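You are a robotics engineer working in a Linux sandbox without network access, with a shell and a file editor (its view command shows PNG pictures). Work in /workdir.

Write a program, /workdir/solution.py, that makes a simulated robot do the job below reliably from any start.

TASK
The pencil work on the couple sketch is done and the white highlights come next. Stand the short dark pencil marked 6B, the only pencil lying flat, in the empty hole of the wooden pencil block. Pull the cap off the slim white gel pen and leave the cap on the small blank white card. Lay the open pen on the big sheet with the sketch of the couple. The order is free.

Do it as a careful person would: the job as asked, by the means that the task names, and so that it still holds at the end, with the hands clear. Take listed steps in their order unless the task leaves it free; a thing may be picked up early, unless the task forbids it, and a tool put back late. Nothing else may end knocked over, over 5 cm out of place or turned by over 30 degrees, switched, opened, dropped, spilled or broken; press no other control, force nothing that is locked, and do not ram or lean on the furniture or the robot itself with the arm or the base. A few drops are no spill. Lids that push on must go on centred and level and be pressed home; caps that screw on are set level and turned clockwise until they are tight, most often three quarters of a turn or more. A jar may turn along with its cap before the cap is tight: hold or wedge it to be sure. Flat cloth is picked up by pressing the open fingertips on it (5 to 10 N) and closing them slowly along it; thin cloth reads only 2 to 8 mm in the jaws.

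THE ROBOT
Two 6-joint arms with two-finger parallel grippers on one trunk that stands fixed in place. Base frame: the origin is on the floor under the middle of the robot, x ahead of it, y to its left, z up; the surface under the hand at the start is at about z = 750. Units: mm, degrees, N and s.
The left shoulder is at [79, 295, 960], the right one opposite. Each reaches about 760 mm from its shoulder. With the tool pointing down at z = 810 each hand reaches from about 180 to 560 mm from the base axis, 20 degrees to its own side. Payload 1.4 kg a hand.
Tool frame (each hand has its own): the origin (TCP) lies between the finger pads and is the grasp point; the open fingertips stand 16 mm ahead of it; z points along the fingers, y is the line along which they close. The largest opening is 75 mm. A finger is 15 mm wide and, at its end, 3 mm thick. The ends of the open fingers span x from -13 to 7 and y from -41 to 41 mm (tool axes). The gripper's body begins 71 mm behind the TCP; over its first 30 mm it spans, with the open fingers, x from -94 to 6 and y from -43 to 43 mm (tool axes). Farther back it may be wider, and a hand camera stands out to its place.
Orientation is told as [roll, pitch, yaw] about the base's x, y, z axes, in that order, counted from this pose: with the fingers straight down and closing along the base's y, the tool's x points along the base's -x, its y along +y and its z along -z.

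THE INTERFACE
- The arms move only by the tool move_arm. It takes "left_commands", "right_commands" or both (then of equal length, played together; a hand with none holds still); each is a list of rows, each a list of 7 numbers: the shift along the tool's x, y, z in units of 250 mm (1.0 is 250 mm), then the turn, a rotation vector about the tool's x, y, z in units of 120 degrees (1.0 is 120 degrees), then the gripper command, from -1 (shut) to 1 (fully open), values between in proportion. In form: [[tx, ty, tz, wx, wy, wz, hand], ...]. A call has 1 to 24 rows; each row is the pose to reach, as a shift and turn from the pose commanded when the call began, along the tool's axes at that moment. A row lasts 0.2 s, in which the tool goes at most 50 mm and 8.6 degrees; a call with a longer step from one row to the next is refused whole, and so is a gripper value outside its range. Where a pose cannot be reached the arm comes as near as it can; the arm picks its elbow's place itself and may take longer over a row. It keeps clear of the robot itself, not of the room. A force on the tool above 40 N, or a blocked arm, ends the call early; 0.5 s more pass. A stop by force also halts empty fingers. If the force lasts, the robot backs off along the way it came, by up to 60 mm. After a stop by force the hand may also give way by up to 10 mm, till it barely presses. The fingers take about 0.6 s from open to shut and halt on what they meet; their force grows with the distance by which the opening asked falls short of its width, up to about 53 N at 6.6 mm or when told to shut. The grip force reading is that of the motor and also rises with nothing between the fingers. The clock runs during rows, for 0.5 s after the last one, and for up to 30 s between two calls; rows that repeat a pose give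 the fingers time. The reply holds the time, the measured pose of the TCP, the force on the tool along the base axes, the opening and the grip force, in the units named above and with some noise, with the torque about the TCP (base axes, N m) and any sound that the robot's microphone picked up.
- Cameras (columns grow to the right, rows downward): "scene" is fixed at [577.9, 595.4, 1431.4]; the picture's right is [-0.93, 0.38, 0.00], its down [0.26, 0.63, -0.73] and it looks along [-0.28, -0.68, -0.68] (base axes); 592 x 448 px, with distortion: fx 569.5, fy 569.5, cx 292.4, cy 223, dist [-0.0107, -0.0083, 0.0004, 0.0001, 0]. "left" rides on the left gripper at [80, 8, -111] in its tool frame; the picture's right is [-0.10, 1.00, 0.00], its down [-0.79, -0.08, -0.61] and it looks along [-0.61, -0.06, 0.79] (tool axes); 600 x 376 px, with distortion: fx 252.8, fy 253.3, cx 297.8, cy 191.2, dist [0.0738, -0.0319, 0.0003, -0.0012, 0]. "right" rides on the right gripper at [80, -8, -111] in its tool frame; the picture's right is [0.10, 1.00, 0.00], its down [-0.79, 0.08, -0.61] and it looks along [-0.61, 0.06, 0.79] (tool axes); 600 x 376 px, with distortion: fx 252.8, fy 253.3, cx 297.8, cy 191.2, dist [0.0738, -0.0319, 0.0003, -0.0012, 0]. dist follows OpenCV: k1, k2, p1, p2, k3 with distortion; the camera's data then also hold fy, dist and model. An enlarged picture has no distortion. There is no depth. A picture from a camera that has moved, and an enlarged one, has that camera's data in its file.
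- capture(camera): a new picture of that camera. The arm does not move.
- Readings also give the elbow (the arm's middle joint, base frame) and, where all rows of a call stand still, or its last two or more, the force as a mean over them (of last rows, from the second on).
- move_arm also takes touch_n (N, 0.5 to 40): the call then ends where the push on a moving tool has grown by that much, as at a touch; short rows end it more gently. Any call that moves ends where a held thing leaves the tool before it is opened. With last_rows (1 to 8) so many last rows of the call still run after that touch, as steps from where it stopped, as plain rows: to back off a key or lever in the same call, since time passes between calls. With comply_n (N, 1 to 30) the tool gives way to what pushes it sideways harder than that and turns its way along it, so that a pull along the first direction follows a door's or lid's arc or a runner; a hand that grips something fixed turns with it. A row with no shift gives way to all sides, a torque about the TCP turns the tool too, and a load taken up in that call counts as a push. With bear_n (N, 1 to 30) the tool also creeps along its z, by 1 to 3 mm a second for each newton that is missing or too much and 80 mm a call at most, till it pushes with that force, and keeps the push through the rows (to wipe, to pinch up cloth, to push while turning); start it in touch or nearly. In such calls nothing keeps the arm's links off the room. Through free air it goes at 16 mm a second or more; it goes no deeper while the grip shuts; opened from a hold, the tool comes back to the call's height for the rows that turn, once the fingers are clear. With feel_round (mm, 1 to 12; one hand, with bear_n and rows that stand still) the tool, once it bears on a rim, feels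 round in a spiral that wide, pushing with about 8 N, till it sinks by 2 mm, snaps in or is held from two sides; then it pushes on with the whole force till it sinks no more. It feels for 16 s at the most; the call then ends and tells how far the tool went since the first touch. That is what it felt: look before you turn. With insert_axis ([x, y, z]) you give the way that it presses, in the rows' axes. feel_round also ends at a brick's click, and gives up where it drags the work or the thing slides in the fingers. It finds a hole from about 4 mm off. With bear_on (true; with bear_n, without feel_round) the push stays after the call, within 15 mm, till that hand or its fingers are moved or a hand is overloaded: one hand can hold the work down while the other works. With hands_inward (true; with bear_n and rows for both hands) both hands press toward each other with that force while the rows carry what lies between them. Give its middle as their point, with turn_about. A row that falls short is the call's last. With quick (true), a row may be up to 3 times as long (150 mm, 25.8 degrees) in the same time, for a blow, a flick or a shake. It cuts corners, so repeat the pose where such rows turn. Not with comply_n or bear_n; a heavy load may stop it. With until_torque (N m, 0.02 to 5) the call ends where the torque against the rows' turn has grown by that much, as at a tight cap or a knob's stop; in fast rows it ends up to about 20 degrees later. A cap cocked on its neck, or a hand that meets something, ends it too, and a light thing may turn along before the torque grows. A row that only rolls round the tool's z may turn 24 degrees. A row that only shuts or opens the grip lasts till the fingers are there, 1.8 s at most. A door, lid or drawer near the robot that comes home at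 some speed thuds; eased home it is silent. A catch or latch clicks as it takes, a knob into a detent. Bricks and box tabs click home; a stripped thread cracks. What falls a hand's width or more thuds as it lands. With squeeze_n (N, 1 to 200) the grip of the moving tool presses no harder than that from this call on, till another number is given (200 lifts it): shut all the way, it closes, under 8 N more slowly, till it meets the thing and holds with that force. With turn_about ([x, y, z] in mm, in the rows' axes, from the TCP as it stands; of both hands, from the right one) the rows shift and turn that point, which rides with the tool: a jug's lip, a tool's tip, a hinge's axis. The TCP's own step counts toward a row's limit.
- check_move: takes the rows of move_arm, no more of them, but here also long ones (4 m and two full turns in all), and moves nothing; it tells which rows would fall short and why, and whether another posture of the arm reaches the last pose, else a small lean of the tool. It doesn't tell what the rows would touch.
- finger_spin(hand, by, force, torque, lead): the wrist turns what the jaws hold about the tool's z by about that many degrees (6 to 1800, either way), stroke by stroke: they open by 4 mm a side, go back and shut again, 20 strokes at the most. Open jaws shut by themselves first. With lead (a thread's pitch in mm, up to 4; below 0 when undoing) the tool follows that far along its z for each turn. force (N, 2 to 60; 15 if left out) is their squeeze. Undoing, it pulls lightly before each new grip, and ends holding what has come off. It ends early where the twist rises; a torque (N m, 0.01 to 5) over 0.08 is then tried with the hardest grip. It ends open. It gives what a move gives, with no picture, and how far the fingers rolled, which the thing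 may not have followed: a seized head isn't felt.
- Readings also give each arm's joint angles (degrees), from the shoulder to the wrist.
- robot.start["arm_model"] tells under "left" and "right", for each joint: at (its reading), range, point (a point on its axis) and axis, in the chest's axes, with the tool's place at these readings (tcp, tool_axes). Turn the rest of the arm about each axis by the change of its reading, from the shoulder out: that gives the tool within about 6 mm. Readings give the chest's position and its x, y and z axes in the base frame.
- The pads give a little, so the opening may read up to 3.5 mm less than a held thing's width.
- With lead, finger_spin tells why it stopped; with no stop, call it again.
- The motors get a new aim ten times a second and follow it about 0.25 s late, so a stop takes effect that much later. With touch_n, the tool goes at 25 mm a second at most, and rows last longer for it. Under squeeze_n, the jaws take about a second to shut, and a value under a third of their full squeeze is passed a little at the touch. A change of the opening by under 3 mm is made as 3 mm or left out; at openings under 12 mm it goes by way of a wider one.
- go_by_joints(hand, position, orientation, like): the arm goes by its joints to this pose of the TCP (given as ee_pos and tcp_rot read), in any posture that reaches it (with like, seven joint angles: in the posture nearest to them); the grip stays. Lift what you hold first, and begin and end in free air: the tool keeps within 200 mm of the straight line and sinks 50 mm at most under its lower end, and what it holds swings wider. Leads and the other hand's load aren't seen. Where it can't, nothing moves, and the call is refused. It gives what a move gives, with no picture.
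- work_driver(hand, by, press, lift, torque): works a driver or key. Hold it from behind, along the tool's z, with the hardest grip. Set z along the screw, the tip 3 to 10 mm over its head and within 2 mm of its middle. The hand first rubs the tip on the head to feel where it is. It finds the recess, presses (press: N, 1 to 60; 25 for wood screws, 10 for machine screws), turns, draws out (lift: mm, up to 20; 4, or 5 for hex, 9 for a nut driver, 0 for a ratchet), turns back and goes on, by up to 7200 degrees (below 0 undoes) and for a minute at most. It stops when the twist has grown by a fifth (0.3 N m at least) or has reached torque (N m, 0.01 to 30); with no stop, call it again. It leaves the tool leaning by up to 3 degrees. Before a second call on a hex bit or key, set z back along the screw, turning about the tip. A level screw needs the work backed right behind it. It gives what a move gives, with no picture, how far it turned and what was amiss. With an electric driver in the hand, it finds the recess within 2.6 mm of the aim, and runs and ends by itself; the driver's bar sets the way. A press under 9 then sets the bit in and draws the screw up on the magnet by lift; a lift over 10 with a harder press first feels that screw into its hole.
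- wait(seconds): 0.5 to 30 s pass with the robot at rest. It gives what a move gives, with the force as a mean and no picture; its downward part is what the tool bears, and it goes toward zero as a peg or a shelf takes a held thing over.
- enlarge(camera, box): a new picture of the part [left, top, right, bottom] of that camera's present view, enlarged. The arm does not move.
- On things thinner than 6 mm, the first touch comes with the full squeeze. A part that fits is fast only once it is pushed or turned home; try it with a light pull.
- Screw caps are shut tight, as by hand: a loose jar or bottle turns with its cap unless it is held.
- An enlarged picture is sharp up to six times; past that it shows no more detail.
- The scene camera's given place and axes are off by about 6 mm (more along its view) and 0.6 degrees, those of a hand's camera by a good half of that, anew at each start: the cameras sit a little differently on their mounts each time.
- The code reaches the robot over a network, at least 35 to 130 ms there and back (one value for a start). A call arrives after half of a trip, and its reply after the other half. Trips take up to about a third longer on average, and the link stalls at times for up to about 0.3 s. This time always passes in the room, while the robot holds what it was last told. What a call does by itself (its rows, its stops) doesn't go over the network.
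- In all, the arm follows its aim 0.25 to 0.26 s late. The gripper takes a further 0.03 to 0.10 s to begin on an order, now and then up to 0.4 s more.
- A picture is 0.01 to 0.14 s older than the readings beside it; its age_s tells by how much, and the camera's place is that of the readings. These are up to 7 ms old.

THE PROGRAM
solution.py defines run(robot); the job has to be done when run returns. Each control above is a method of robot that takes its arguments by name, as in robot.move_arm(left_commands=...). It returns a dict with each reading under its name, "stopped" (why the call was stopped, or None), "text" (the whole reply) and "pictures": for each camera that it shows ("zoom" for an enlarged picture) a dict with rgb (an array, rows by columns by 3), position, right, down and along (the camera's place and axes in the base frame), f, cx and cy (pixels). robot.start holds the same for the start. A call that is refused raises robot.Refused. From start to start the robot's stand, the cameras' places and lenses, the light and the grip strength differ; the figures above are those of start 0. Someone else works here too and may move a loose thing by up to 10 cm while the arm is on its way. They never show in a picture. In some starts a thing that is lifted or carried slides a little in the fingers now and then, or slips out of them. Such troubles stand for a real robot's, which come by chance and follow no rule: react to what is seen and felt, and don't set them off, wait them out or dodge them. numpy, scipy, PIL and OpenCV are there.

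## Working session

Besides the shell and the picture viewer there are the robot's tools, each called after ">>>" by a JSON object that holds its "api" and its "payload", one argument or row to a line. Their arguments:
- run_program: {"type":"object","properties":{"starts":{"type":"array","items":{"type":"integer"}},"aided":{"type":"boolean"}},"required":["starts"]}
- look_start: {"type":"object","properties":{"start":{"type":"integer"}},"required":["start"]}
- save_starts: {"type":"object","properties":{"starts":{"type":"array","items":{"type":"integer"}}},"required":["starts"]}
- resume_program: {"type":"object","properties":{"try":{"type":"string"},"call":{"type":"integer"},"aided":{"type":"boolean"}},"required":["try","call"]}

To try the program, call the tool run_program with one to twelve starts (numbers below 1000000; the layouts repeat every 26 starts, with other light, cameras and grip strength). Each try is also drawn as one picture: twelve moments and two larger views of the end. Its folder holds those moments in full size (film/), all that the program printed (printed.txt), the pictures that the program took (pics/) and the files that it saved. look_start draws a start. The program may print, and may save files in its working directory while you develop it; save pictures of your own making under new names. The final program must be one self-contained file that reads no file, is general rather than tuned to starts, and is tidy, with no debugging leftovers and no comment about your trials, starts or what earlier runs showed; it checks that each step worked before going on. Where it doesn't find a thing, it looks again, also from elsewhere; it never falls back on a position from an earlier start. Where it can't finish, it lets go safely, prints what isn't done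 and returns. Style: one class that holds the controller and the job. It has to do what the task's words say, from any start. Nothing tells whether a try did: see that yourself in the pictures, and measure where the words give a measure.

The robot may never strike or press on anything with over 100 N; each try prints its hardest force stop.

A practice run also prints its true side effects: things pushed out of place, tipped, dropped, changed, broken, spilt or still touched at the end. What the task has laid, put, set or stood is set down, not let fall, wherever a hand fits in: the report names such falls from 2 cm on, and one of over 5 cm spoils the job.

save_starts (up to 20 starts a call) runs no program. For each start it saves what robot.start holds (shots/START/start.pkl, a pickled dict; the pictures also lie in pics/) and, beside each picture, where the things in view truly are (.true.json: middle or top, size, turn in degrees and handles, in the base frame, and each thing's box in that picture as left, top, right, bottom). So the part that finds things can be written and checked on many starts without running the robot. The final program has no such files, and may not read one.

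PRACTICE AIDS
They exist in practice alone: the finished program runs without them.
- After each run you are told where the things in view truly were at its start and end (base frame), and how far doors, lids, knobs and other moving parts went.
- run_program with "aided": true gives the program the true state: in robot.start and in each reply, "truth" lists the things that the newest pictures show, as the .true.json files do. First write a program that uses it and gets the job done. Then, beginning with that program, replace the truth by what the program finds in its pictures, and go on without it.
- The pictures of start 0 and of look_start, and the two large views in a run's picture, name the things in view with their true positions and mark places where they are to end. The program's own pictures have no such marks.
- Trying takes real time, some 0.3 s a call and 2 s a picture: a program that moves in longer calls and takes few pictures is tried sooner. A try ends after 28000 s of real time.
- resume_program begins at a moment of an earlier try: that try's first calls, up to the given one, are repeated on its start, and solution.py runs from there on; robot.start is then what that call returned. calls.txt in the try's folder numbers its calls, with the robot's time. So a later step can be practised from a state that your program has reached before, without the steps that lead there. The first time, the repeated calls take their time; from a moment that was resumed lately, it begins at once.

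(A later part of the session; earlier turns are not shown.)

```bash
cd /workdir; ls; ls dev dev/parts runs; wc -l dev/parts/*; cat dev/parts/a_head.py
```

```text
dev
pics
runs
shots
solution.py
start0
dev:
build.py
camfit.py
colstat.py
edgefit.py
errfit.py
errfit2.py
kin.py
mont.py
parts
probe_base.py
sol.py
startfits.pkl
summ.py
t_reg.py
t_rod.py

dev/parts:
a_head.py
b_motion.py
c_vision.py
d_rods.py
e_job.py

runs:
003_start0
004_start0
004_start16
004_start19
005_start16
006_start4
  240 dev/parts/a_head.py
  188 dev/parts/b_motion.py
  301 dev/parts/c_vision.py
  127 dev/parts/d_rods.py
  140 dev/parts/e_job.py
  996 total
"""Stand the loose pencil in its block, uncap the gel pen, and put pen and cap in their places.

The arms' readings are some millimetres and degrees off. Every hand picture therefore refines a
model of those errors against the card, the sheet and the block, and all moves are planned in
that model. Lengths are in mm, angles in radians unless a name or a docstring says degrees.
"""
from itertools import product
from types import SimpleNamespace as Record

import cv2
import numpy as np
from scipy.ndimage import map_coordinates
from scipy.spatial.transform import Rotation
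import os, pickle, time  # dbg

SIDES = ("left", "right")
OTHER = {"left": "right", "right": "left"}
JOINTS = [0, 1, 3, 4, 5, 6]
UP = np.array([0.0, 0.0, 1.0])
FINGERS_DOWN = np.diag([-1.0, 1.0, -1.0])
TABLE = 750.0
PINCH = np.array([0.0, 0.0, 11.5])  # where the fingers hold a thing taken off the table

BOXES = {"card": (148.0, 105.0, 1.5), "sheet": (297.0, 210.0, 0.2), "block": (180.0, 50.0, 50.0)}
HOLES = np.arange(-70.0, 71.0, 28.0)  # along the block, from its middle
HOLE_DEPTH = 42.0
STANDING_HEIGHT = 185.0  # of the pencils in the block, over the table
RODS = {"pencil": (116.0, 3.6), "capped pen": (154.5, 5.0), "pen": (150.0, 4.8), "cap": (45.0, 5.8)}

# Spread of an arm's errors: joint zeros, joint sag, base shift, base tilt, camera shift and turn.
ERROR_SPREAD = np.concatenate([
    np.radians([0.7, 1.2, 1.2, 3.0, 2.0, 3.5]), np.radians([0.01, 0.1, 0.1, 0.5, 0.5, 0.5]),
    [10.0, 8.0, 6.0], np.radians([0.5, 1.0]), [3.0, 2.5, 3.5], np.radians([0.4, 0.4, 0.4])])
PLAY = np.concatenate([[0.8, 0.8, 0.8], np.radians([0.3, 0.3, 0.3])])  # anew in each picture
SLOT = {"left": np.arange(23), "right": np.arange(23, 46), "card": np.arange(46, 49),
        "sheet": np.arange(49, 52), "block": np.arange(52, 55)}


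def turn(vector):
    return Rotation.from_rotvec(vector).as_matrix()


def turn_vector(matrix):
    return Rotation.from_matrix(matrix).as_rotvec()


def length(vectors):
    return np.linalg.norm(vectors, axis=-1)


def unit(vectors):
    return vectors / np.maximum(length(vectors), 1e-9)[..., None]


def heading(angle):
    return np.stack([np.cos(angle), np.sin(angle), np.zeros_like(angle, dtype=float)], axis=-1)


def bearing(vectors):
    return np.arctan2(vectors[..., 1], vectors[..., 0])


def attitude(facing, lean):
    """Tool axes with the fingers leaning from straight down toward `facing` by `lean` degrees."""
    return turn(bearing(facing) * UP) @ turn([0.0, -np.radians(lean), 0.0]) @ FINGERS_DOWN


def segment_distance(points, a, b):
    share = np.clip((points - a) @ (b - a) / ((b - a) @ (b - a)), 0.0, 1.0)
    return length(points - a - share[..., None] * (b - a))


def box_distance(points, low, high):
    beyond = np.maximum(np.array(low) - points, points - np.array(high))
    return length(np.maximum(beyond, 0.0)) + np.minimum(beyond.max(axis=-1), 0.0)


def sample(image, pixels):
    return map_coordinates(image, [pixels[..., 1], pixels[..., 0]], float, order=1, mode="nearest")


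def robust_fit(residuals, prior, start=None, width=1.0, weight=1.0, rounds=4):
    """Gauss-Newton fit with Cauchy weights and a zero-mean prior given as an information matrix.

    Returns the solution, the information that the data add, and the cost.
    """
    x = np.zeros(len(prior)) if start is None else start.copy()
    steps = 1e-3 / np.sqrt(np.diag(prior))
    for _ in range(rounds):
        r = residuals(x)
        slope = np.array([(residuals(x + d) - r) / s for d, s in zip(np.diag(steps), steps)])
        weighted = slope * weight / (1.0 + (r / width) ** 2)
        gained = weighted @ slope.T
        x -= np.linalg.solve(gained + prior, weighted @ r + prior @ x)
    cost = np.sum(weight * width ** 2 * np.log1p((residuals(x) / width) ** 2)) + x @ prior @ x
    return x, gained, cost


class Job:
    """The controller of both arms and the job that they do."""

    def __init__(self, robot):
        self.robot = robot
        self.reply = robot.start
        self.state = np.zeros(55)
        self.spread = np.diag(np.concatenate([ERROR_SPREAD, ERROR_SPREAD, np.ones(9)]) ** 2)
        self.mapped = set()  # the boxes whose place in the state is known
        self.rods = {}  # where pencil, pen and cap were last seen
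        self.held = dict.fromkeys(SIDES)
        self.done = set()
        self.random = np.random.default_rng(0)
        self.arms = {}
        for side in SIDES:
            self.set_up_arm(side)
        self.log = open('log.txt', 'w') if not getattr(robot, 'mock', 0) else None  # dbg
        self.shots = []  # dbg

    def note(self, *a):  # dbg
        with np.printoptions(precision=1, suppress=True, linewidth=200):  # dbg
            print('%.0f #%d' % (self.reply['t'], len(self.shots)), *['%.2f' % x if isinstance(x, (float, np.floating)) else x for x in a], file=self.log, flush=True)  # dbg
  # dbg
    # ---------------------------------------------------------------- arm model

    def set_up_arm(self, side):
        model, picture = self.reply["arm_model"][side], self.reply["pictures"][side]
        chest, axes = np.array(self.reply["chest position"]), np.array(self.reply["chest axes"])
        place, tool = self.read_pose(side)
        grey = picture["rgb"][-70:-30, 220:400].reshape(-1, 3).mean(axis=0)  # the gripper's body
        arm = self.arms[side] = Record(
            zero=np.radians(model["at"])[JOINTS], limits=np.radians(model["range"])[JOINTS].T,
            points=np.array(model["point"])[JOINTS] @ axes + chest,
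            axes=unit(np.array(model["axis"])[JOINTS] @ axes),
            tcp=np.array(model["tcp"]) @ axes + chest,
            tool=turn(turn_vector((np.array(model["tool_axes"]) @ axes).T)),
            eye=tool.T @ (picture["position"] - place), gaze=tool.T @ self.read_axes(picture),
            lens=self.read_lens(picture), balance=(grey.mean() / grey) ** 0.8,
            grip=self.opening(side), adrift=False)
        arm.aim = self.joints(side)

    def read_pose(self, side):
        angles = Rotation.from_euler("xyz", self.reply[side + "_tcp_rot"], degrees=True)
        return np.array(self.reply[side + "_ee_pos"]), angles.as_matrix() @ FINGERS_DOWN

    def opening(self, side):
        return float(self.reply[side + "_opening"])

    def joints(self, side):
        """The present joint angles, refined by the tool's pose, which reads more finely."""
        coarse = np.radians(self.reply[side + "_joint angles"])[JOINTS]
        return self.converge(side, *self.read_pose(side), coarse, self.nominal)[0]

    def nominal(self, side, q):
        """Tool place, tool axes, joint points and joint axes as the motors have them."""
        arm = self.arms[side]
        shift = np.zeros(q.shape[:-1] + (3,))
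        axes = np.broadcast_to(np.eye(3), q.shape[:-1] + (3, 3))
        points, spins = [], []
        for i, (point, spin) in enumerate(zip(arm.points, arm.axes)):
            points.append(axes @ point + shift)
            spins.append(axes @ spin)
            axes = axes @ turn((q[..., i, None] - arm.zero[i]) * spin)
            shift = points[-1] - axes @ point
        return axes @ arm.tcp + shift, axes @ arm.tool, np.stack(points, -2), np.stack(spins, -2)

    def actual(self, side, q, errors=None):
        """The same with the arm's errors, as far as they are known."""
        errors = self.state[SLOT[side]] if errors is None else errors
        place, _, points, spins = self.nominal(side, q)
        hand = 0.4 * place + 0.6 * points[..., 5, :]
        lever = -np.cross(spins, hand[..., None, :] - points)[..., 2] / 100.0
        place, tool, points, spins = self.nominal(side, q + errors[:6] + errors[6:12] * lever)
        tilt, base = turn([errors[15], errors[16], 0.0]), self.arms[side].points[0]
        shift = base - tilt @ base + errors[12:15]
        return place @ tilt.T + shift, tilt @ tool, points @ tilt.T + shift, spins @ tilt.T

    def pose(self, side):
        """Where the pinch is now, and the tool's axes."""
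        place, tool = self.actual(side, self.joints(side))[:2]
        return place + tool @ PINCH, tool

    def converge(self, side, place, tool, q, model):
        low, high = self.arms[side].limits
        for _ in range(25):
            at, axes, points, spins = model(side, q)
            miss = np.concatenate([place - at, 200.0 * turn_vector(tool @ axes.T)])
            if length(miss) < 0.02:
                break
            slope = np.hstack([np.cross(spins, at - points), 200.0 * spins])
            step = np.linalg.solve(slope @ slope.T + 20.0 * np.eye(6), slope @ miss)
            q = np.clip(q + step * min(1.0, 0.5 / np.abs(step).max()), low - 0.05, high + 0.05)
        return q, length(miss)

    def solve(self, side, pinch, tool, seed=None, margin=3.0):
        """Joint angles that bring the pinch to a pose, `margin` degrees off their ends, or None."""
        seed = np.radians([25.0, 30.0, 100.0, 30.0, 90.0, 0.0]) if seed is None else seed
        q, miss = self.converge(side, pinch - tool @ PINCH, tool, seed, self.actual)
        return q if miss < 0.5 and self.leeway(side, q) >= margin else None

    def leeway(self, side, q):
        """Degrees to the nearest joint end, stretched elbow or folded wrist."""
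        low, high = self.arms[side].limits
        return np.degrees(min(*(q - low), *(high - q), q[2] - 0.45, q[4] - 0.25, 2.9 - q[4]))

    def in_reach(self, point, radius):
        return any(length((point - arm.points[0])[:2]) < radius for arm in self.arms.values())

    def arm_distance(self, side, q, opening, points):
        """Distance of points from the fingers, the gripper, its camera and the arm's links."""
        place, tool, joints, _ = self.actual(side, q)
        local = (points - place) @ tool
        x, y, back = local[..., 0], np.abs(local[..., 1]) - opening / 2, 16.0 - local[..., 2]
        camera = self.arms[side].eye - 15.0 * self.arms[side].gaze[:, 2]
        parts = [np.max([-back, back - 87.0, x - 7.0, 0.7 * (-9.0 - back - x), -y,
                         0.96 * (y - 3.0 - 0.28 * back)], axis=0),
                 box_distance(local, (-94.0, -50.0, -105.0), (6.0, 50.0, -66.0)),
                 segment_distance(local, np.array([-44.0, 0.0, -120.0]), camera) - 10.0,
                 length(local - camera) - 18.0,
                 segment_distance(points, joints[5], joints[4]) - 38.0]
        parts += [segment_distance(points, joints[i], joints[i + 1]) - 48.0 for i in (1, 2, 3)]
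        return np.min(parts, axis=0)

    def arm_balls(self, side, q, opening):
        """Centres and radii of balls that stand for the hand, the forearm and what is held."""
        place, tool, joints, _ = self.actual(side, q)
        balls = [(*(self.arms[side].eye - 15.0 * self.arms[side].gaze[:, 2]), 18.0),
                 (50.0, 0.0, -120.0, 12.0)]
        for back, way in product((0.0, 25.0, 50.0, 78.0), (-1.0, 1.0)):
            y = way * (opening / 2 + 3.0 + 0.28 * back)
            balls += [(x, y, 16.0 - back, 0.0) for x in (7.0, -back / 2, -9.0 - back)]
        balls += product((-86.0, -58.0, -30.0, -2.0), (-42.0, -14.0, 14.0, 42.0), (-74.0, -97.0), [8.0])
        if self.held[side]:
            rod = self.held[side]
            size, radius = RODS[rod.kind]
            balls += [(*(PINCH + rod.centre + s * size * rod.axis), radius)
                      for s in np.linspace(-0.5, 0.5, 7)]
        balls = np.array(balls)
        links = [joints[5], joints[4], *np.linspace(joints[3], joints[2], 5)]
        return (np.vstack([place + balls[:, :3] @ tool.T, links]),
                np.concatenate([balls[:, 3], [38.0, 40.0], np.full(5, 48.0)]))
```

```bash
cd /workdir; cat dev/parts/b_motion.py
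```

```text
    # ---------------------------------------------------------------- motion

    def drive(self, paths, pace=35.0, rest=0):
        """Move one or both arms through joint waypoints, `pace` mm a row. False if cut short."""
        corners = {side: np.array([self.arms[side].aim, *path]) for side, path in paths.items()}
        progress = {}
        for side, qs in corners.items():
            shares = np.linspace(0.0, len(qs) - 1.0, 10 * len(qs))
            corners[side] = qs = np.array([np.interp(shares, range(len(qs)), q) for q in qs.T]).T
            places, tools = self.nominal(side, qs)[:2]
            turns = length(turn_vector(tools[1:] @ tools[:-1].transpose(0, 2, 1)))
            steps = np.maximum(length(np.diff(places, axis=0)) / pace, turns / 0.125)
            progress[side] = np.concatenate([[0.0], np.cumsum(steps + 1e-9)])
        count = int(np.ceil(max(done[-1] for done in progress.values())))
        marks = np.minimum(np.arange(1, count + rest + 1) / count, 1.0)
        for first in range(0, len(marks), 20):
            commands = {}
            for side, qs in corners.items():
                arm, done = self.arms[side], progress[side] / progress[side][-1]
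                rows = np.array([np.interp(marks[first:first + 20], done, q) for q in qs.T]).T
                place, tool = self.nominal(side, arm.aim)[:2]
                places, tools = self.nominal(side, rows)[:2]
                commands[side + "_commands"] = np.column_stack([
                    (places - place) @ tool / 250.0, np.degrees(turn_vector(tool.T @ tools)) / 120.0,
                    np.full(len(rows), np.clip(arm.grip / 37.5 - 1.0, -1.0, 1.0))]).tolist()
                arm.aim = rows[-1]
            self.reply = self.robot.move_arm(**commands)
            if self.reply["stopped"] or "out of reach" in self.reply["text"]:
                self.note('CUT', self.reply['stopped'], [l for l in self.reply['text'].split('\n') if not l.startswith(('left_', 'right_', 't:', 'chest', 'left joints allow', 'right joints allow'))])  # dbg
                for side in paths:
                    self.arms[side].aim, self.arms[side].adrift = self.joints(side), True
                return False
        return True

    def anchor(self, side):
        """After a move was cut short, give the arm a known aim again. It must be in free air."""
        arm = self.arms[side]
        if arm.adrift:
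            arm.aim, arm.adrift = self.joints(side), False
            try:
                self.reply = self.robot.go_by_joints(
                    hand=side, position=self.reply[side + "_ee_pos"],
                    orientation=self.reply[side + "_tcp_rot"], like=self.reply[side + "_joint angles"])
                self.note('anchored', side, np.degrees(self.joints(side) - arm.aim))  # dbg
            except self.robot.Refused:
                self.note('anchor refused')  # dbg
                arm.adrift = True

    def grip(self, sides, opening, rest=4):
        for side in sides:
            self.arms[side].grip = opening
        self.drive({side: [self.arms[side].aim] for side in sides}, rest=rest)

    def aimed_pose(self, side, q=None):
        place, tool = self.actual(side, self.arms[side].aim if q is None else q)[:2]
        return place + tool @ PINCH, tool

    def line(self, side, q, pinch, tool):
        """Joint waypoints of a straight move from a posture to a pose, or None."""
        start, axes = self.aimed_pose(side, q)
        swing = turn_vector(tool @ axes.T)
        count = int(max(length(pinch - start) / 20.0, length(swing) / 0.15)) + 1
        path = []
        for share in np.arange(1, count + 1) / count:
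            q = self.solve(side, start + share * (pinch - start), turn(share * swing) @ axes, q, 0.5)
            if q is None:
                return None
            path.append(q)
        return path

    def glide(self, poses, pace=15.0, rest=0):
        """Move one or both hands straight to poses. False if that can't be done or is cut short."""
        paths = {side: self.line(side, self.arms[side].aim, *pose) for side, pose in poses.items()}
        return all(paths.values()) and self.drive(paths, pace, rest)

    def shift(self, sides, offset, pace=15.0):
        poses = {side: self.aimed_pose(side) for side in sides}
        return self.glide({side: (place + offset, tool) for side, (place, tool) in poses.items()}, pace)

    def clearance(self, side, q, other_q=None, opening=None):
        """Room round an arm in a posture: over the table, and to all that stands up from it."""
        centres, radii = self.arm_balls(side, q, self.opening(side) if opening is None else opening)
        other = OTHER[side]
        other_q = self.arms[other].aim if other_q is None else other_q
        outside = -box_distance(centres[:, :2], (-500.0, -470.0), (640.0, 560.0))  # unknown things
        gaps = [self.arm_distance(other, other_q, self.opening(other), centres),
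                box_distance(centres, (-200.0, -420.0, 820.0), (140.0, 420.0, 900.0)),  # own mount
                np.maximum(outside, centres[:, 2] - TABLE - 130.0)]
        if "block" in self.mapped:
            origin, axes = self.box_frame("block")
            local, half = (centres - origin) @ axes, np.array(BOXES["block"]) * (0.5, 0.5, 1.0)
            row = np.array([HOLES[-1] + 10.0, 10.0, STANDING_HEIGHT])
            gaps += [box_distance(local, -half, half), box_distance(local, -row, row)]
        return np.array([np.min(centres[:, 2] - radii) - TABLE, np.min(np.array(gaps) - radii)])

    def routes(self, side, goal):
        """Ways to a posture, the most direct first."""
        start = self.arms[side].aim
        straight = self.line(side, start, *self.aimed_pose(side, goal))
        if straight and np.allclose(straight[-1], goal, atol=0.02):
            yield straight
        yield [goal]
        ends = [([], [])]
        for level in TABLE + np.array([60.0, 110.0, 170.0, 240.0, 290.0]):
            up, down = (self.line(side, q, place + max(level - place[2], 0.0) * UP, tool) or []
                        for q in (start, goal) for place, tool in [self.aimed_pose(side, q)])
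            ends.append((up, down[::-1]))
            yield up + down[::-1] + [goal]
        for _ in range(300):
            up, down = (ends[self.random.integers(len(ends))][i] for i in (0, 1))
            vias = [q + self.random.normal((-0.2, -0.4, 0.1, 0.0, 0.0, 0.0), 0.3)
                    for q in ([(start + goal) / 2], [start, goal])[self.random.integers(2)]]
            if all(self.leeway(side, q) > 3.0 for q in vias):
                yield up + vias + down + [goal]

    def travel(self, side, goal, pace=35.0):
        """Go to a posture by a way that keeps clear of everything known."""
        self.anchor(side)
        start = self.arms[side].aim
        needed = np.min([(30.0, 30.0), self.clearance(side, start), self.clearance(side, goal)], axis=0) - 3.0
        for n, route in enumerate(self.routes(side, goal)):
            qs = [start, *route]
            steps = (q for a, b in zip(qs, qs[1:])
                     for q in np.linspace(a, b, 2 + int(np.abs(b - a).max() / 0.05))[1:])
            if all(np.all(self.clearance(side, q) > needed) for q in steps):
                self.note('travel', side, 'route', n, 'to', self.aimed_pose(side, goal)[0], np.degrees(goal), 'needed', needed)  # dbg
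                return self.drive({side: route}, pace)
        self.note('NO ROUTE', side, np.degrees(goal), needed)  # dbg
        return False

    def park(self, side):
        return self.travel(side, np.radians([-15.0, -8.0, 102.0, 70.0, 90.0, 0.0]))

    def settle(self, poses, tolerance=1.5, tries=3):
        """Work off the joints' friction till the hands stand over their places."""
        for _ in range(tries):
            misses = {side: (pose[0] - self.pose(side)[0]) * (1, 1, 0) for side, pose in poses.items()}
            aims = {side: self.aimed_pose(side) for side in poses if length(misses[side]) > tolerance}
            if not aims or not self.glide({side: (place + 0.8 * misses[side], tool)
                                           for side, (place, tool) in aims.items()}):
                return

    @staticmethod
    def touch_height(tool):
        """Height of the pinch when the fingertips rest on the table."""
        return TABLE - np.min((np.array([[7.0, 0.0, 16.0], [-9.0, 0.0, 16.0]]) - PINCH) @ tool[2])

    def touch_down(self, poses):
        """Lower the hands onto their poses till the table stops them; the soft joints press lightly."""
        going = dict(poses)
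        for depth in (-5.0, 0.0, 4.0, 8.0, 12.0, 16.0, 20.0):
            before, aims = {side: self.pose(side)[0] for side in going}, {}
            for side, (place, tool) in going.items():
                aim = self.aimed_pose(side)[0] + (0.7 * (place - before[side]) if depth <= 4.0 else 0.0)
                aims[side] = (np.array([aim[0], aim[1], place[2] - depth]), tool)
            if not self.glide(aims, 6.0):
                return False
            for side in list(going):
                height = self.pose(side)[0][2]
                self.note('  down', side, depth, self.pose(side)[0] - going[side][0], np.degrees(turn_vector(self.pose(side)[1] @ going[side][1].T)), self.reply[side + '_ft_force'])  # dbg
                if before[side][2] - height < 1.2 and height - aims[side][0][2] > 7.0:
                    del going[side]
            if not going:
                break
        return True

    def vantage(self, side, points, suits, other_q=None, opening=0.0):
        """A clear posture from which a hand's camera sees all points, or None.

        `suits` scores the offsets of camera places from the points' middle; below zero is unfit.
        """
        qs = np.radians(self.random.uniform((-45, -40, 35, -30, 40, -105), (85, 75, 165, 84, 140, 105), (60000, 6)))
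        eyes, gazes = self.camera(side, qs)
        local = np.einsum("npi,nij->npj", points - eyes[:, None], gazes)
        flat = local[..., :2] / np.maximum(local[..., 2:], 1e-3)
        framed = np.all((np.abs(flat[..., 0]) < 0.9) & (flat[..., 1] > -0.6) & (flat[..., 1] < 0.1), axis=1)
        score = np.where(framed, suits(eyes - points.mean(axis=0)), -1.0)
        order = np.argsort(0.15 * length(qs - self.arms[side].aim) + 0.5 * np.abs(flat[:, 0, 0]) - score)
        other = OTHER[side]
        other_q = self.arms[other].aim if other_q is None else other_q
        for i in order[score[order] > 0][:400]:
            view = Record(camera=side, lens=self.arms[side].lens, eye=eyes[i], axes=gazes[i],
                          q={side: qs[i], other: other_q}, openings={side: opening, other: self.opening(other)})
            if self.clearance(side, qs[i], other_q, opening).min() > 45.0 and self.visible(view, points, 6.0).all():
                self.note('vantage', side, eyes[i] - points.mean(axis=0), score[i])  # dbg
                return qs[i]
        return None
```

```bash
cd /workdir; cat dev/parts/c_vision.py
```

```text
    # ---------------------------------------------------------------- cameras

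    @staticmethod
    def read_axes(picture):
        return turn(turn_vector(np.array([picture["right"], picture["down"], picture["along"]]).T))

    @staticmethod
    def read_lens(picture):
        return Record(focal=np.array([picture["f"], picture.get("fy", picture["f"])]),
                      centre=np.array([picture["cx"], picture["cy"]]),
                      dist=np.array(picture.get("dist", np.zeros(5)), float),
                      size=np.array(picture["rgb"].shape[1::-1]))

    def camera(self, side, q, errors=None):
        """Place and axes of a hand's camera."""
        errors = self.state[SLOT[side]] if errors is None else errors
        place, tool = self.actual(side, q, errors)[:2]
        arm = self.arms[side]
        return place + tool @ (arm.eye + errors[17:20]), tool @ turn(errors[20:23]) @ arm.gaze

    def develop(self, camera, picture):
        """A picture as a view: its camera's pose, its brightness and its warmth (red over blue)."""
        view = Record(camera=camera, lens=self.read_lens(picture),
                      eye=np.array(picture["position"], float), axes=self.read_axes(picture),
                      q={side: self.joints(side) for side in SIDES},
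                      openings={side: self.opening(side) for side in SIDES})
        rgb = cv2.GaussianBlur(np.asarray(picture["rgb"], np.float32), (0, 0), 0.7)
        if camera in SIDES:
            view.eye, view.axes = self.camera(camera, view.q[camera])
            clipped = np.clip((rgb.min(axis=2, keepdims=True) - 235.0) / 15.0, 0.0, 1.0)
            rgb = rgb * self.arms[camera].balance ** (1.0 - clipped)
        view.light = rgb[..., 0]
        view.warmth = np.log((rgb[..., 0] + 6.0) / (rgb[..., 2] + 6.0))
        view.rgb = picture["rgb"]  # dbg
        if self.log: cv2.imwrite('v%03d_%s.png' % (len(self.shots) + 1, camera[0]), picture["rgb"][..., ::-1])  # dbg
        self.shots.append((camera, {k: v for k, v in picture.items() if k != 'rgb'}, {k: v for k, v in self.reply.items() if k not in ('pictures', 'text')}, self.state.copy(), self.spread.copy(), set(self.mapped), pickle.dumps((self.rods, self.held))))  # dbg
        return view

    def look(self, camera):
        view = self.develop(camera, self.robot.capture(camera=camera)["pictures"][camera])
        if camera in SIDES:
            self.register(view)
        return view

    def zoom(self, view, points, border):
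        """An enlarged view of points with `border` mm round them. The camera must not have moved."""
        pixels, size = self.project(view, points), view.lens.size
        border = border * view.lens.focal[0] / length(points - view.eye).min()
        span = size * np.clip(((np.ptp(pixels, axis=0) + 2 * border) / size).max(), 1 / 6, 1.0)
        low = np.clip((pixels.min(axis=0) + pixels.max(axis=0) - span) / 2, 0, size - span)
        reply = self.robot.enlarge(camera=view.camera, box=[int(v) for v in (*low, *(low + span))])
        close = self.develop(view.camera, reply["pictures"]["zoom"])
        close.eye, close.axes = view.eye, view.axes
        return close

    @staticmethod
    def project(view, points):
        local = (points - view.eye) @ view.axes
        flat = local[..., :2] / np.maximum(local[..., 2:], 1e-3)
        k1, k2, p1, p2 = view.lens.dist[:4]
        r2 = np.minimum(np.sum(flat ** 2, axis=-1, keepdims=True), 2.5)
        skew = np.clip(flat, -2.0, 2.0) @ np.array([[p2], [p1]])
        bent = flat * (1.0 + k1 * r2 + k2 * r2 ** 2 + 2.0 * skew) + r2 * np.array([p2, p1])
        return bent * view.lens.focal + view.lens.centre

    @staticmethod
    def rays(view, pixels):
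        flat = (np.asarray(pixels, float) - view.lens.centre) / view.lens.focal
        straight = cv2.undistortPoints(flat.reshape(-1, 1, 2), np.eye(3), view.lens.dist)
        return unit(straight.reshape(flat.shape) @ view.axes.T[:2] + view.axes[:, 2])

    def on_level(self, view, pixels, height):
        rays = self.rays(view, pixels)
        return view.eye + rays * (height - view.eye[2]) / np.minimum(rays[..., 2:], -0.02)

    def in_frame(self, view, points, border=3.0):
        pixels = self.project(view, points)
        return np.all((pixels > border) & (pixels < view.lens.size - 1 - border), axis=-1)

    def visible(self, view, points, margin=4.0):
        """Which points are in the picture and behind neither arm."""
        seen = self.in_frame(view, points)
        sight = points - view.eye
        for side in SIDES:
            if side == view.camera:
                shares = np.minimum(np.arange(45.0, 170.0, 5.0) / length(sight)[:, None], 1.0)
            else:
                shares = np.linspace(0.05, 1.0, 40)[None]
            way = view.eye + shares[..., None] * sight[:, None]
            seen &= self.arm_distance(side, view.q[side], view.openings[side], way).min(axis=1) > margin
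        return seen

    @staticmethod
    def blobs(mask, smallest):
        """The pixels of each connected patch of a mask."""
        count, labels, stats, _ = cv2.connectedComponentsWithStats(mask.astype(np.uint8))
        for label in range(1, count):
            left, top, width, height, area = stats[label]
            if area >= smallest:
                rows, columns = np.nonzero(labels[top:top + height, left:left + width] == label)
                yield np.column_stack([columns + left, rows + top])

    # ---------------------------------------------------------------- card, sheet and block

    def box_frame(self, name, place=None):
        x, y, yaw = self.state[SLOT[name]] if place is None else place
        return np.array([x, y, TABLE]), turn(yaw * UP)

    def box_gap(self, name, points):
        """Distance of points from a box's footprint, below zero inside it."""
        origin, axes = self.box_frame(name)
        half = np.array(BOXES[name][:2]) / 2
        return box_distance(((points - origin) @ axes)[..., :2], -half, half)

    def box_mask(self, view, name, border):
        """The pixels that a mapped box covers."""
        mask = np.zeros(view.light.shape, np.uint8)
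        if name in self.mapped:
            origin, axes = self.box_frame(name)
            size = np.array(BOXES[name]) + (2 * border, 2 * border, 0.0)
            shares = np.linspace(-0.5, 0.5, 15)
            points = origin + (np.array(list(product(shares, shares, (0, 1)))) * size) @ axes.T
            points = points[self.in_frame(view, points, -2.0 * view.lens.focal[0])]
            if len(points) > 2:
                cv2.fillConvexPoly(mask, cv2.convexHull(np.int32(self.project(view, points).round())), 1)
        return mask > 0

    @staticmethod
    def outline(name, eye):
        """Points on a box's silhouette seen from `eye`, and their edges' directions, in its frame."""
        half = np.array(BOXES[name]) / 2
        eye = eye - half[2] * UP
        rounded = half - (0.8 if name == "block" else 0.0)
        points, ways = [], []
        for along, a, b in ((0, 1, 2), (1, 0, 2), (2, 0, 1)):
            for sign_a, sign_b in product((-1, 1), repeat=2):
                if (sign_a * eye[a] > half[a]) != (sign_b * eye[b] > half[b]):
                    middle = rounded * (sign_a * np.eye(3)[a] + sign_b * np.eye(3)[b]) + half[2] * UP
                    for step in np.arange(6.0 - half[along], half[along] - 5.0, 5.0):
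                        points.append(middle + step * np.eye(3)[along])
                        ways.append(np.eye(3)[along])
        return np.array(points), np.array(ways)

    @staticmethod
    def find_edges(view, name, pixels, normals, reach):
        """The step from the box's colour down to the dark table along each normal."""
        offsets = np.arange(-reach - 2.0, reach + 2.1, 0.5)
        lines = pixels[:, None] + normals[:, None] * offsets[:, None]
        light, warmth = sample(view.light, lines), sample(view.warmth, lines)[:, :-8]
        drop = light[:, 2:-6] - light[:, 6:-2]
        coloured = warmth > 0.14 if name == "block" else np.abs(warmth) < 0.17
        valid = coloured & (drop > 20.0) & (light[:, :-8] > 1.4 * light[:, 8:])
        score = valid * drop * (1.0 - 0.6 * np.abs(offsets[4:-4]) / reach)
        rows, best = np.arange(len(pixels)), score.argmax(axis=1)
        near = np.clip(best[:, None] + np.arange(-3, 4), 0, drop.shape[1] - 1)
        weights = drop[rows[:, None], near]
        weights = np.maximum(weights - 0.6 * weights.max(axis=1, keepdims=True), 1e-6)
        offset = np.sum(weights * offsets[4:-4][near], axis=1) / weights.sum(axis=1)
        return pixels + normals * offset[:, None], score[rows, best] > 0

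    def trace(self, view, name, place):
        """Fit a box to the edges near `place`. Gives its edge points, or None if it isn't there."""
        origin, axes = self.box_frame(name, place)
        prior = np.diag(np.array([25.0, 25.0, 6.0, 0.03, 0.03, 0.2]) ** -2.0)
        shift = np.zeros(6)

        def placed(local, shift):
            return origin + shift[:3] + local @ (turn(shift[3:]) @ axes).T

        for reach in (24.0, 14.0, 8.0, 4.0, 3.0):
            eye = (view.eye - origin - shift[:3]) @ turn(shift[3:]) @ axes
            local, ways = self.outline(name, eye)
            if reach in (24.0, 8.0, 3.0) or len(seen) != len(local):
                seen = self.visible(view, placed(local, shift)) if len(local) else np.zeros(0, bool)
            if seen.sum() < 20:
                return None
            local, ways = local[seen], ways[seen]
            pixels = self.project(view, placed(local, shift))
            normals = unit(self.project(view, placed(local + ways, shift)) - pixels)[:, ::-1] * (1, -1)
            core = 0.98 * local + 0.01 * BOXES[name][2] * UP
            normals *= np.sign(np.sum(normals * (pixels - self.project(view, placed(core, shift))), 1))[:, None]
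            edges, found = self.find_edges(view, name, pixels, normals, reach)
            if found.sum() < 15:
                return None

            def misses(shift):
                return np.sum((self.project(view, placed(local, shift)) - edges) * normals, axis=1)

            shift = robust_fit(misses, prior, shift, reach / 5, found * 4.0 / reach ** 2, 3)[0]
        good = found & (np.abs(misses(shift)) < 1.5)
        crosswise = np.sort(ways[good].sum(axis=0))[-2]
        if good.mean() < 0.55 or crosswise < 4 or abs(shift[2]) > 22 or length(shift[3:5]) > 0.14:
            return None
        return Record(local=local[good], edges=edges[good], normals=normals[good],
                      place=np.asarray(place) + shift[[0, 1, 5]],
                      share=good.sum() / len(seen), match=good.mean())

    def discover(self, view, name):
        """Search the whole picture for a box."""
        long, short, height = BOXES[name]
        coloured = view.warmth > 0.16 if name == "block" else np.abs(view.warmth) < 0.14
        guesses, best = [], None
        for level in (200.0, 165.0, 130.0):
            mask = (coloured & (view.light > level)).astype(np.uint8)
            for pixels in self.blobs(cv2.morphologyEx(mask, cv2.MORPH_OPEN, np.ones((5, 5))), 500):
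                points = self.on_level(view, pixels[::3], TABLE + 0.7 * height)
                centre, (a, b), degrees = cv2.minAreaRect(np.float32(points[:, :2]))
                guess = np.array([*centre, np.radians(degrees + (90 if b > a else 0))])
                fits = 0.65 * long < max(a, b) < 1.3 * long + height and \
                    0.6 * short < min(a, b) < 1.3 * short + 1.5 * height
                taken = any(self.box_gap(other, points.mean(axis=0)) < 0 for other in self.mapped - {name})
                near = self.in_reach(points.mean(axis=0), 700.0 if name == "sheet" else 520.0)
                if fits and near and not taken and all(length(guess[:2] - g[:2]) > 4 for g in guesses):
                    guesses.append(guess)
        for guess in guesses:
            found = self.trace(view, name, guess)
            least = best.share if best else 0.8 if name == "card" else 0.6
            if found and found.share > least and found.match > (0.65 if name == "block" else 0.8):
                if name != "card" or self.is_blank(view, name, found.place):
                    best = found
        return best

    def is_blank(self, view, name, place):
        origin, axes = self.box_frame(name, place)
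        shares = np.linspace(-0.3, 0.3, 25)
        points = origin + (np.array(list(product(shares, shares, [1]))) * BOXES[name]) @ axes.T
        light = sample(view.light, self.project(view, points[self.visible(view, points)]))
        return len(light) > 0 and np.percentile(light, 2) > 0.8 * np.median(light)

    def register(self, view):
        """Refine the arm's errors, the boxes' places and the view's pose by the boxes in view."""
        traces = {}
        for name in BOXES:
            found = self.trace(view, name, self.state[SLOT[name]]) if name in self.mapped else None
            found = found or self.discover(view, name)
            if found:
                turns = round((found.place[2] - self.state[SLOT[name]][2]) / np.pi)
                found.place[2] -= turns * np.pi
                found.local = found.local @ turn(turns * np.pi * UP)
                traces[name] = found
        if not traces:
            self.note('reg', view.camera, 'nothing')  # dbg
            return
        new = set(traces) - self.mapped
        best = self.adjust(view, traces, new)
        if best.cost > 40.0:
            for name in set(traces) - new:
                if traces[name].share > 0.4:
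                    other = self.adjust(view, traces, new | {name})
                else:
                    other = self.adjust(view, {n: t for n, t in traces.items() if n != name}, new)
                self.note('  moved?', name, best.cost, other.cost)  # dbg
                other.cost += 25.0
                best = min(best, other, key=lambda fit: fit.cost)
        self.note('reg', view.camera, {n: round(float(t.share), 2) for n, t in traces.items()}, 'cost', best.cost, 'd', self.actual(view.camera, view.q[view.camera], best.state[SLOT[view.camera]])[0] - self.actual(view.camera, view.q[view.camera])[0])  # dbg
        if best.cost < 90.0:
            self.state, self.spread, view.eye, view.axes = best.state, best.spread, best.eye, best.axes
            self.mapped |= new

    def adjust(self, view, traces, moved):
        """One filter update from a view's edge points, with the places of `moved` boxes left free."""
        side, state, spread = view.camera, self.state.copy(), self.spread.copy()
        spread[SLOT[side], SLOT[side]] += (0.03 * ERROR_SPREAD) ** 2
        for name in traces:
            slot = SLOT[name]
            spread[slot, slot] += np.array([0.2, 0.2, 0.001]) ** 2
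            if name in moved:
                state[slot] = traces[name].place
                spread[slot, :] = spread[:, slot] = 0.0
                spread[slot, slot] = np.array([60.0, 60.0, 0.5]) ** 2
        used = np.concatenate([SLOT[name] for name in (side, *traces)])
        before = np.diag(np.concatenate([np.zeros(len(used)), PLAY ** 2]))
        before[:-6, :-6] = spread[np.ix_(used, used)]
        prior = np.linalg.inv(before)

        def apply(change):
            trial = state.copy()
            trial[used] += change[:-6]
            eye, axes = self.camera(side, view.q[side], trial[SLOT[side]])
            return Record(state=trial, spread=spread, cost=0.0, lens=view.lens,
                          eye=eye + change[-6:-3], axes=turn(change[-3:]) @ axes)

        def misses(change):
            trial, parts = apply(change), []
            for name, found in traces.items():
                origin, axes = self.box_frame(name, trial.state[SLOT[name]])
                pixels = self.project(trial, origin + found.local @ axes.T)
                parts.append(np.sum((pixels - found.edges) * found.normals, axis=1))
            return np.concatenate(parts)

        if not traces:
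            return apply(np.zeros(len(prior)))
        change, gained, cost = robust_fit(misses, prior, None, 8.0, 0.4, 2)
        change, gained, cost = robust_fit(misses, prior, change, 1.5, 0.4, 2)
        gain = spread[:, used] @ prior[:-6, :-6]
        narrowed = (before - np.linalg.inv(prior + gained))[:-6, :-6]
        result = apply(change)
        result.state, result.cost = state + gain @ change[:-6], cost
        result.spread = spread - gain @ (narrowed + narrowed.T) @ gain.T / 2
        return result
```

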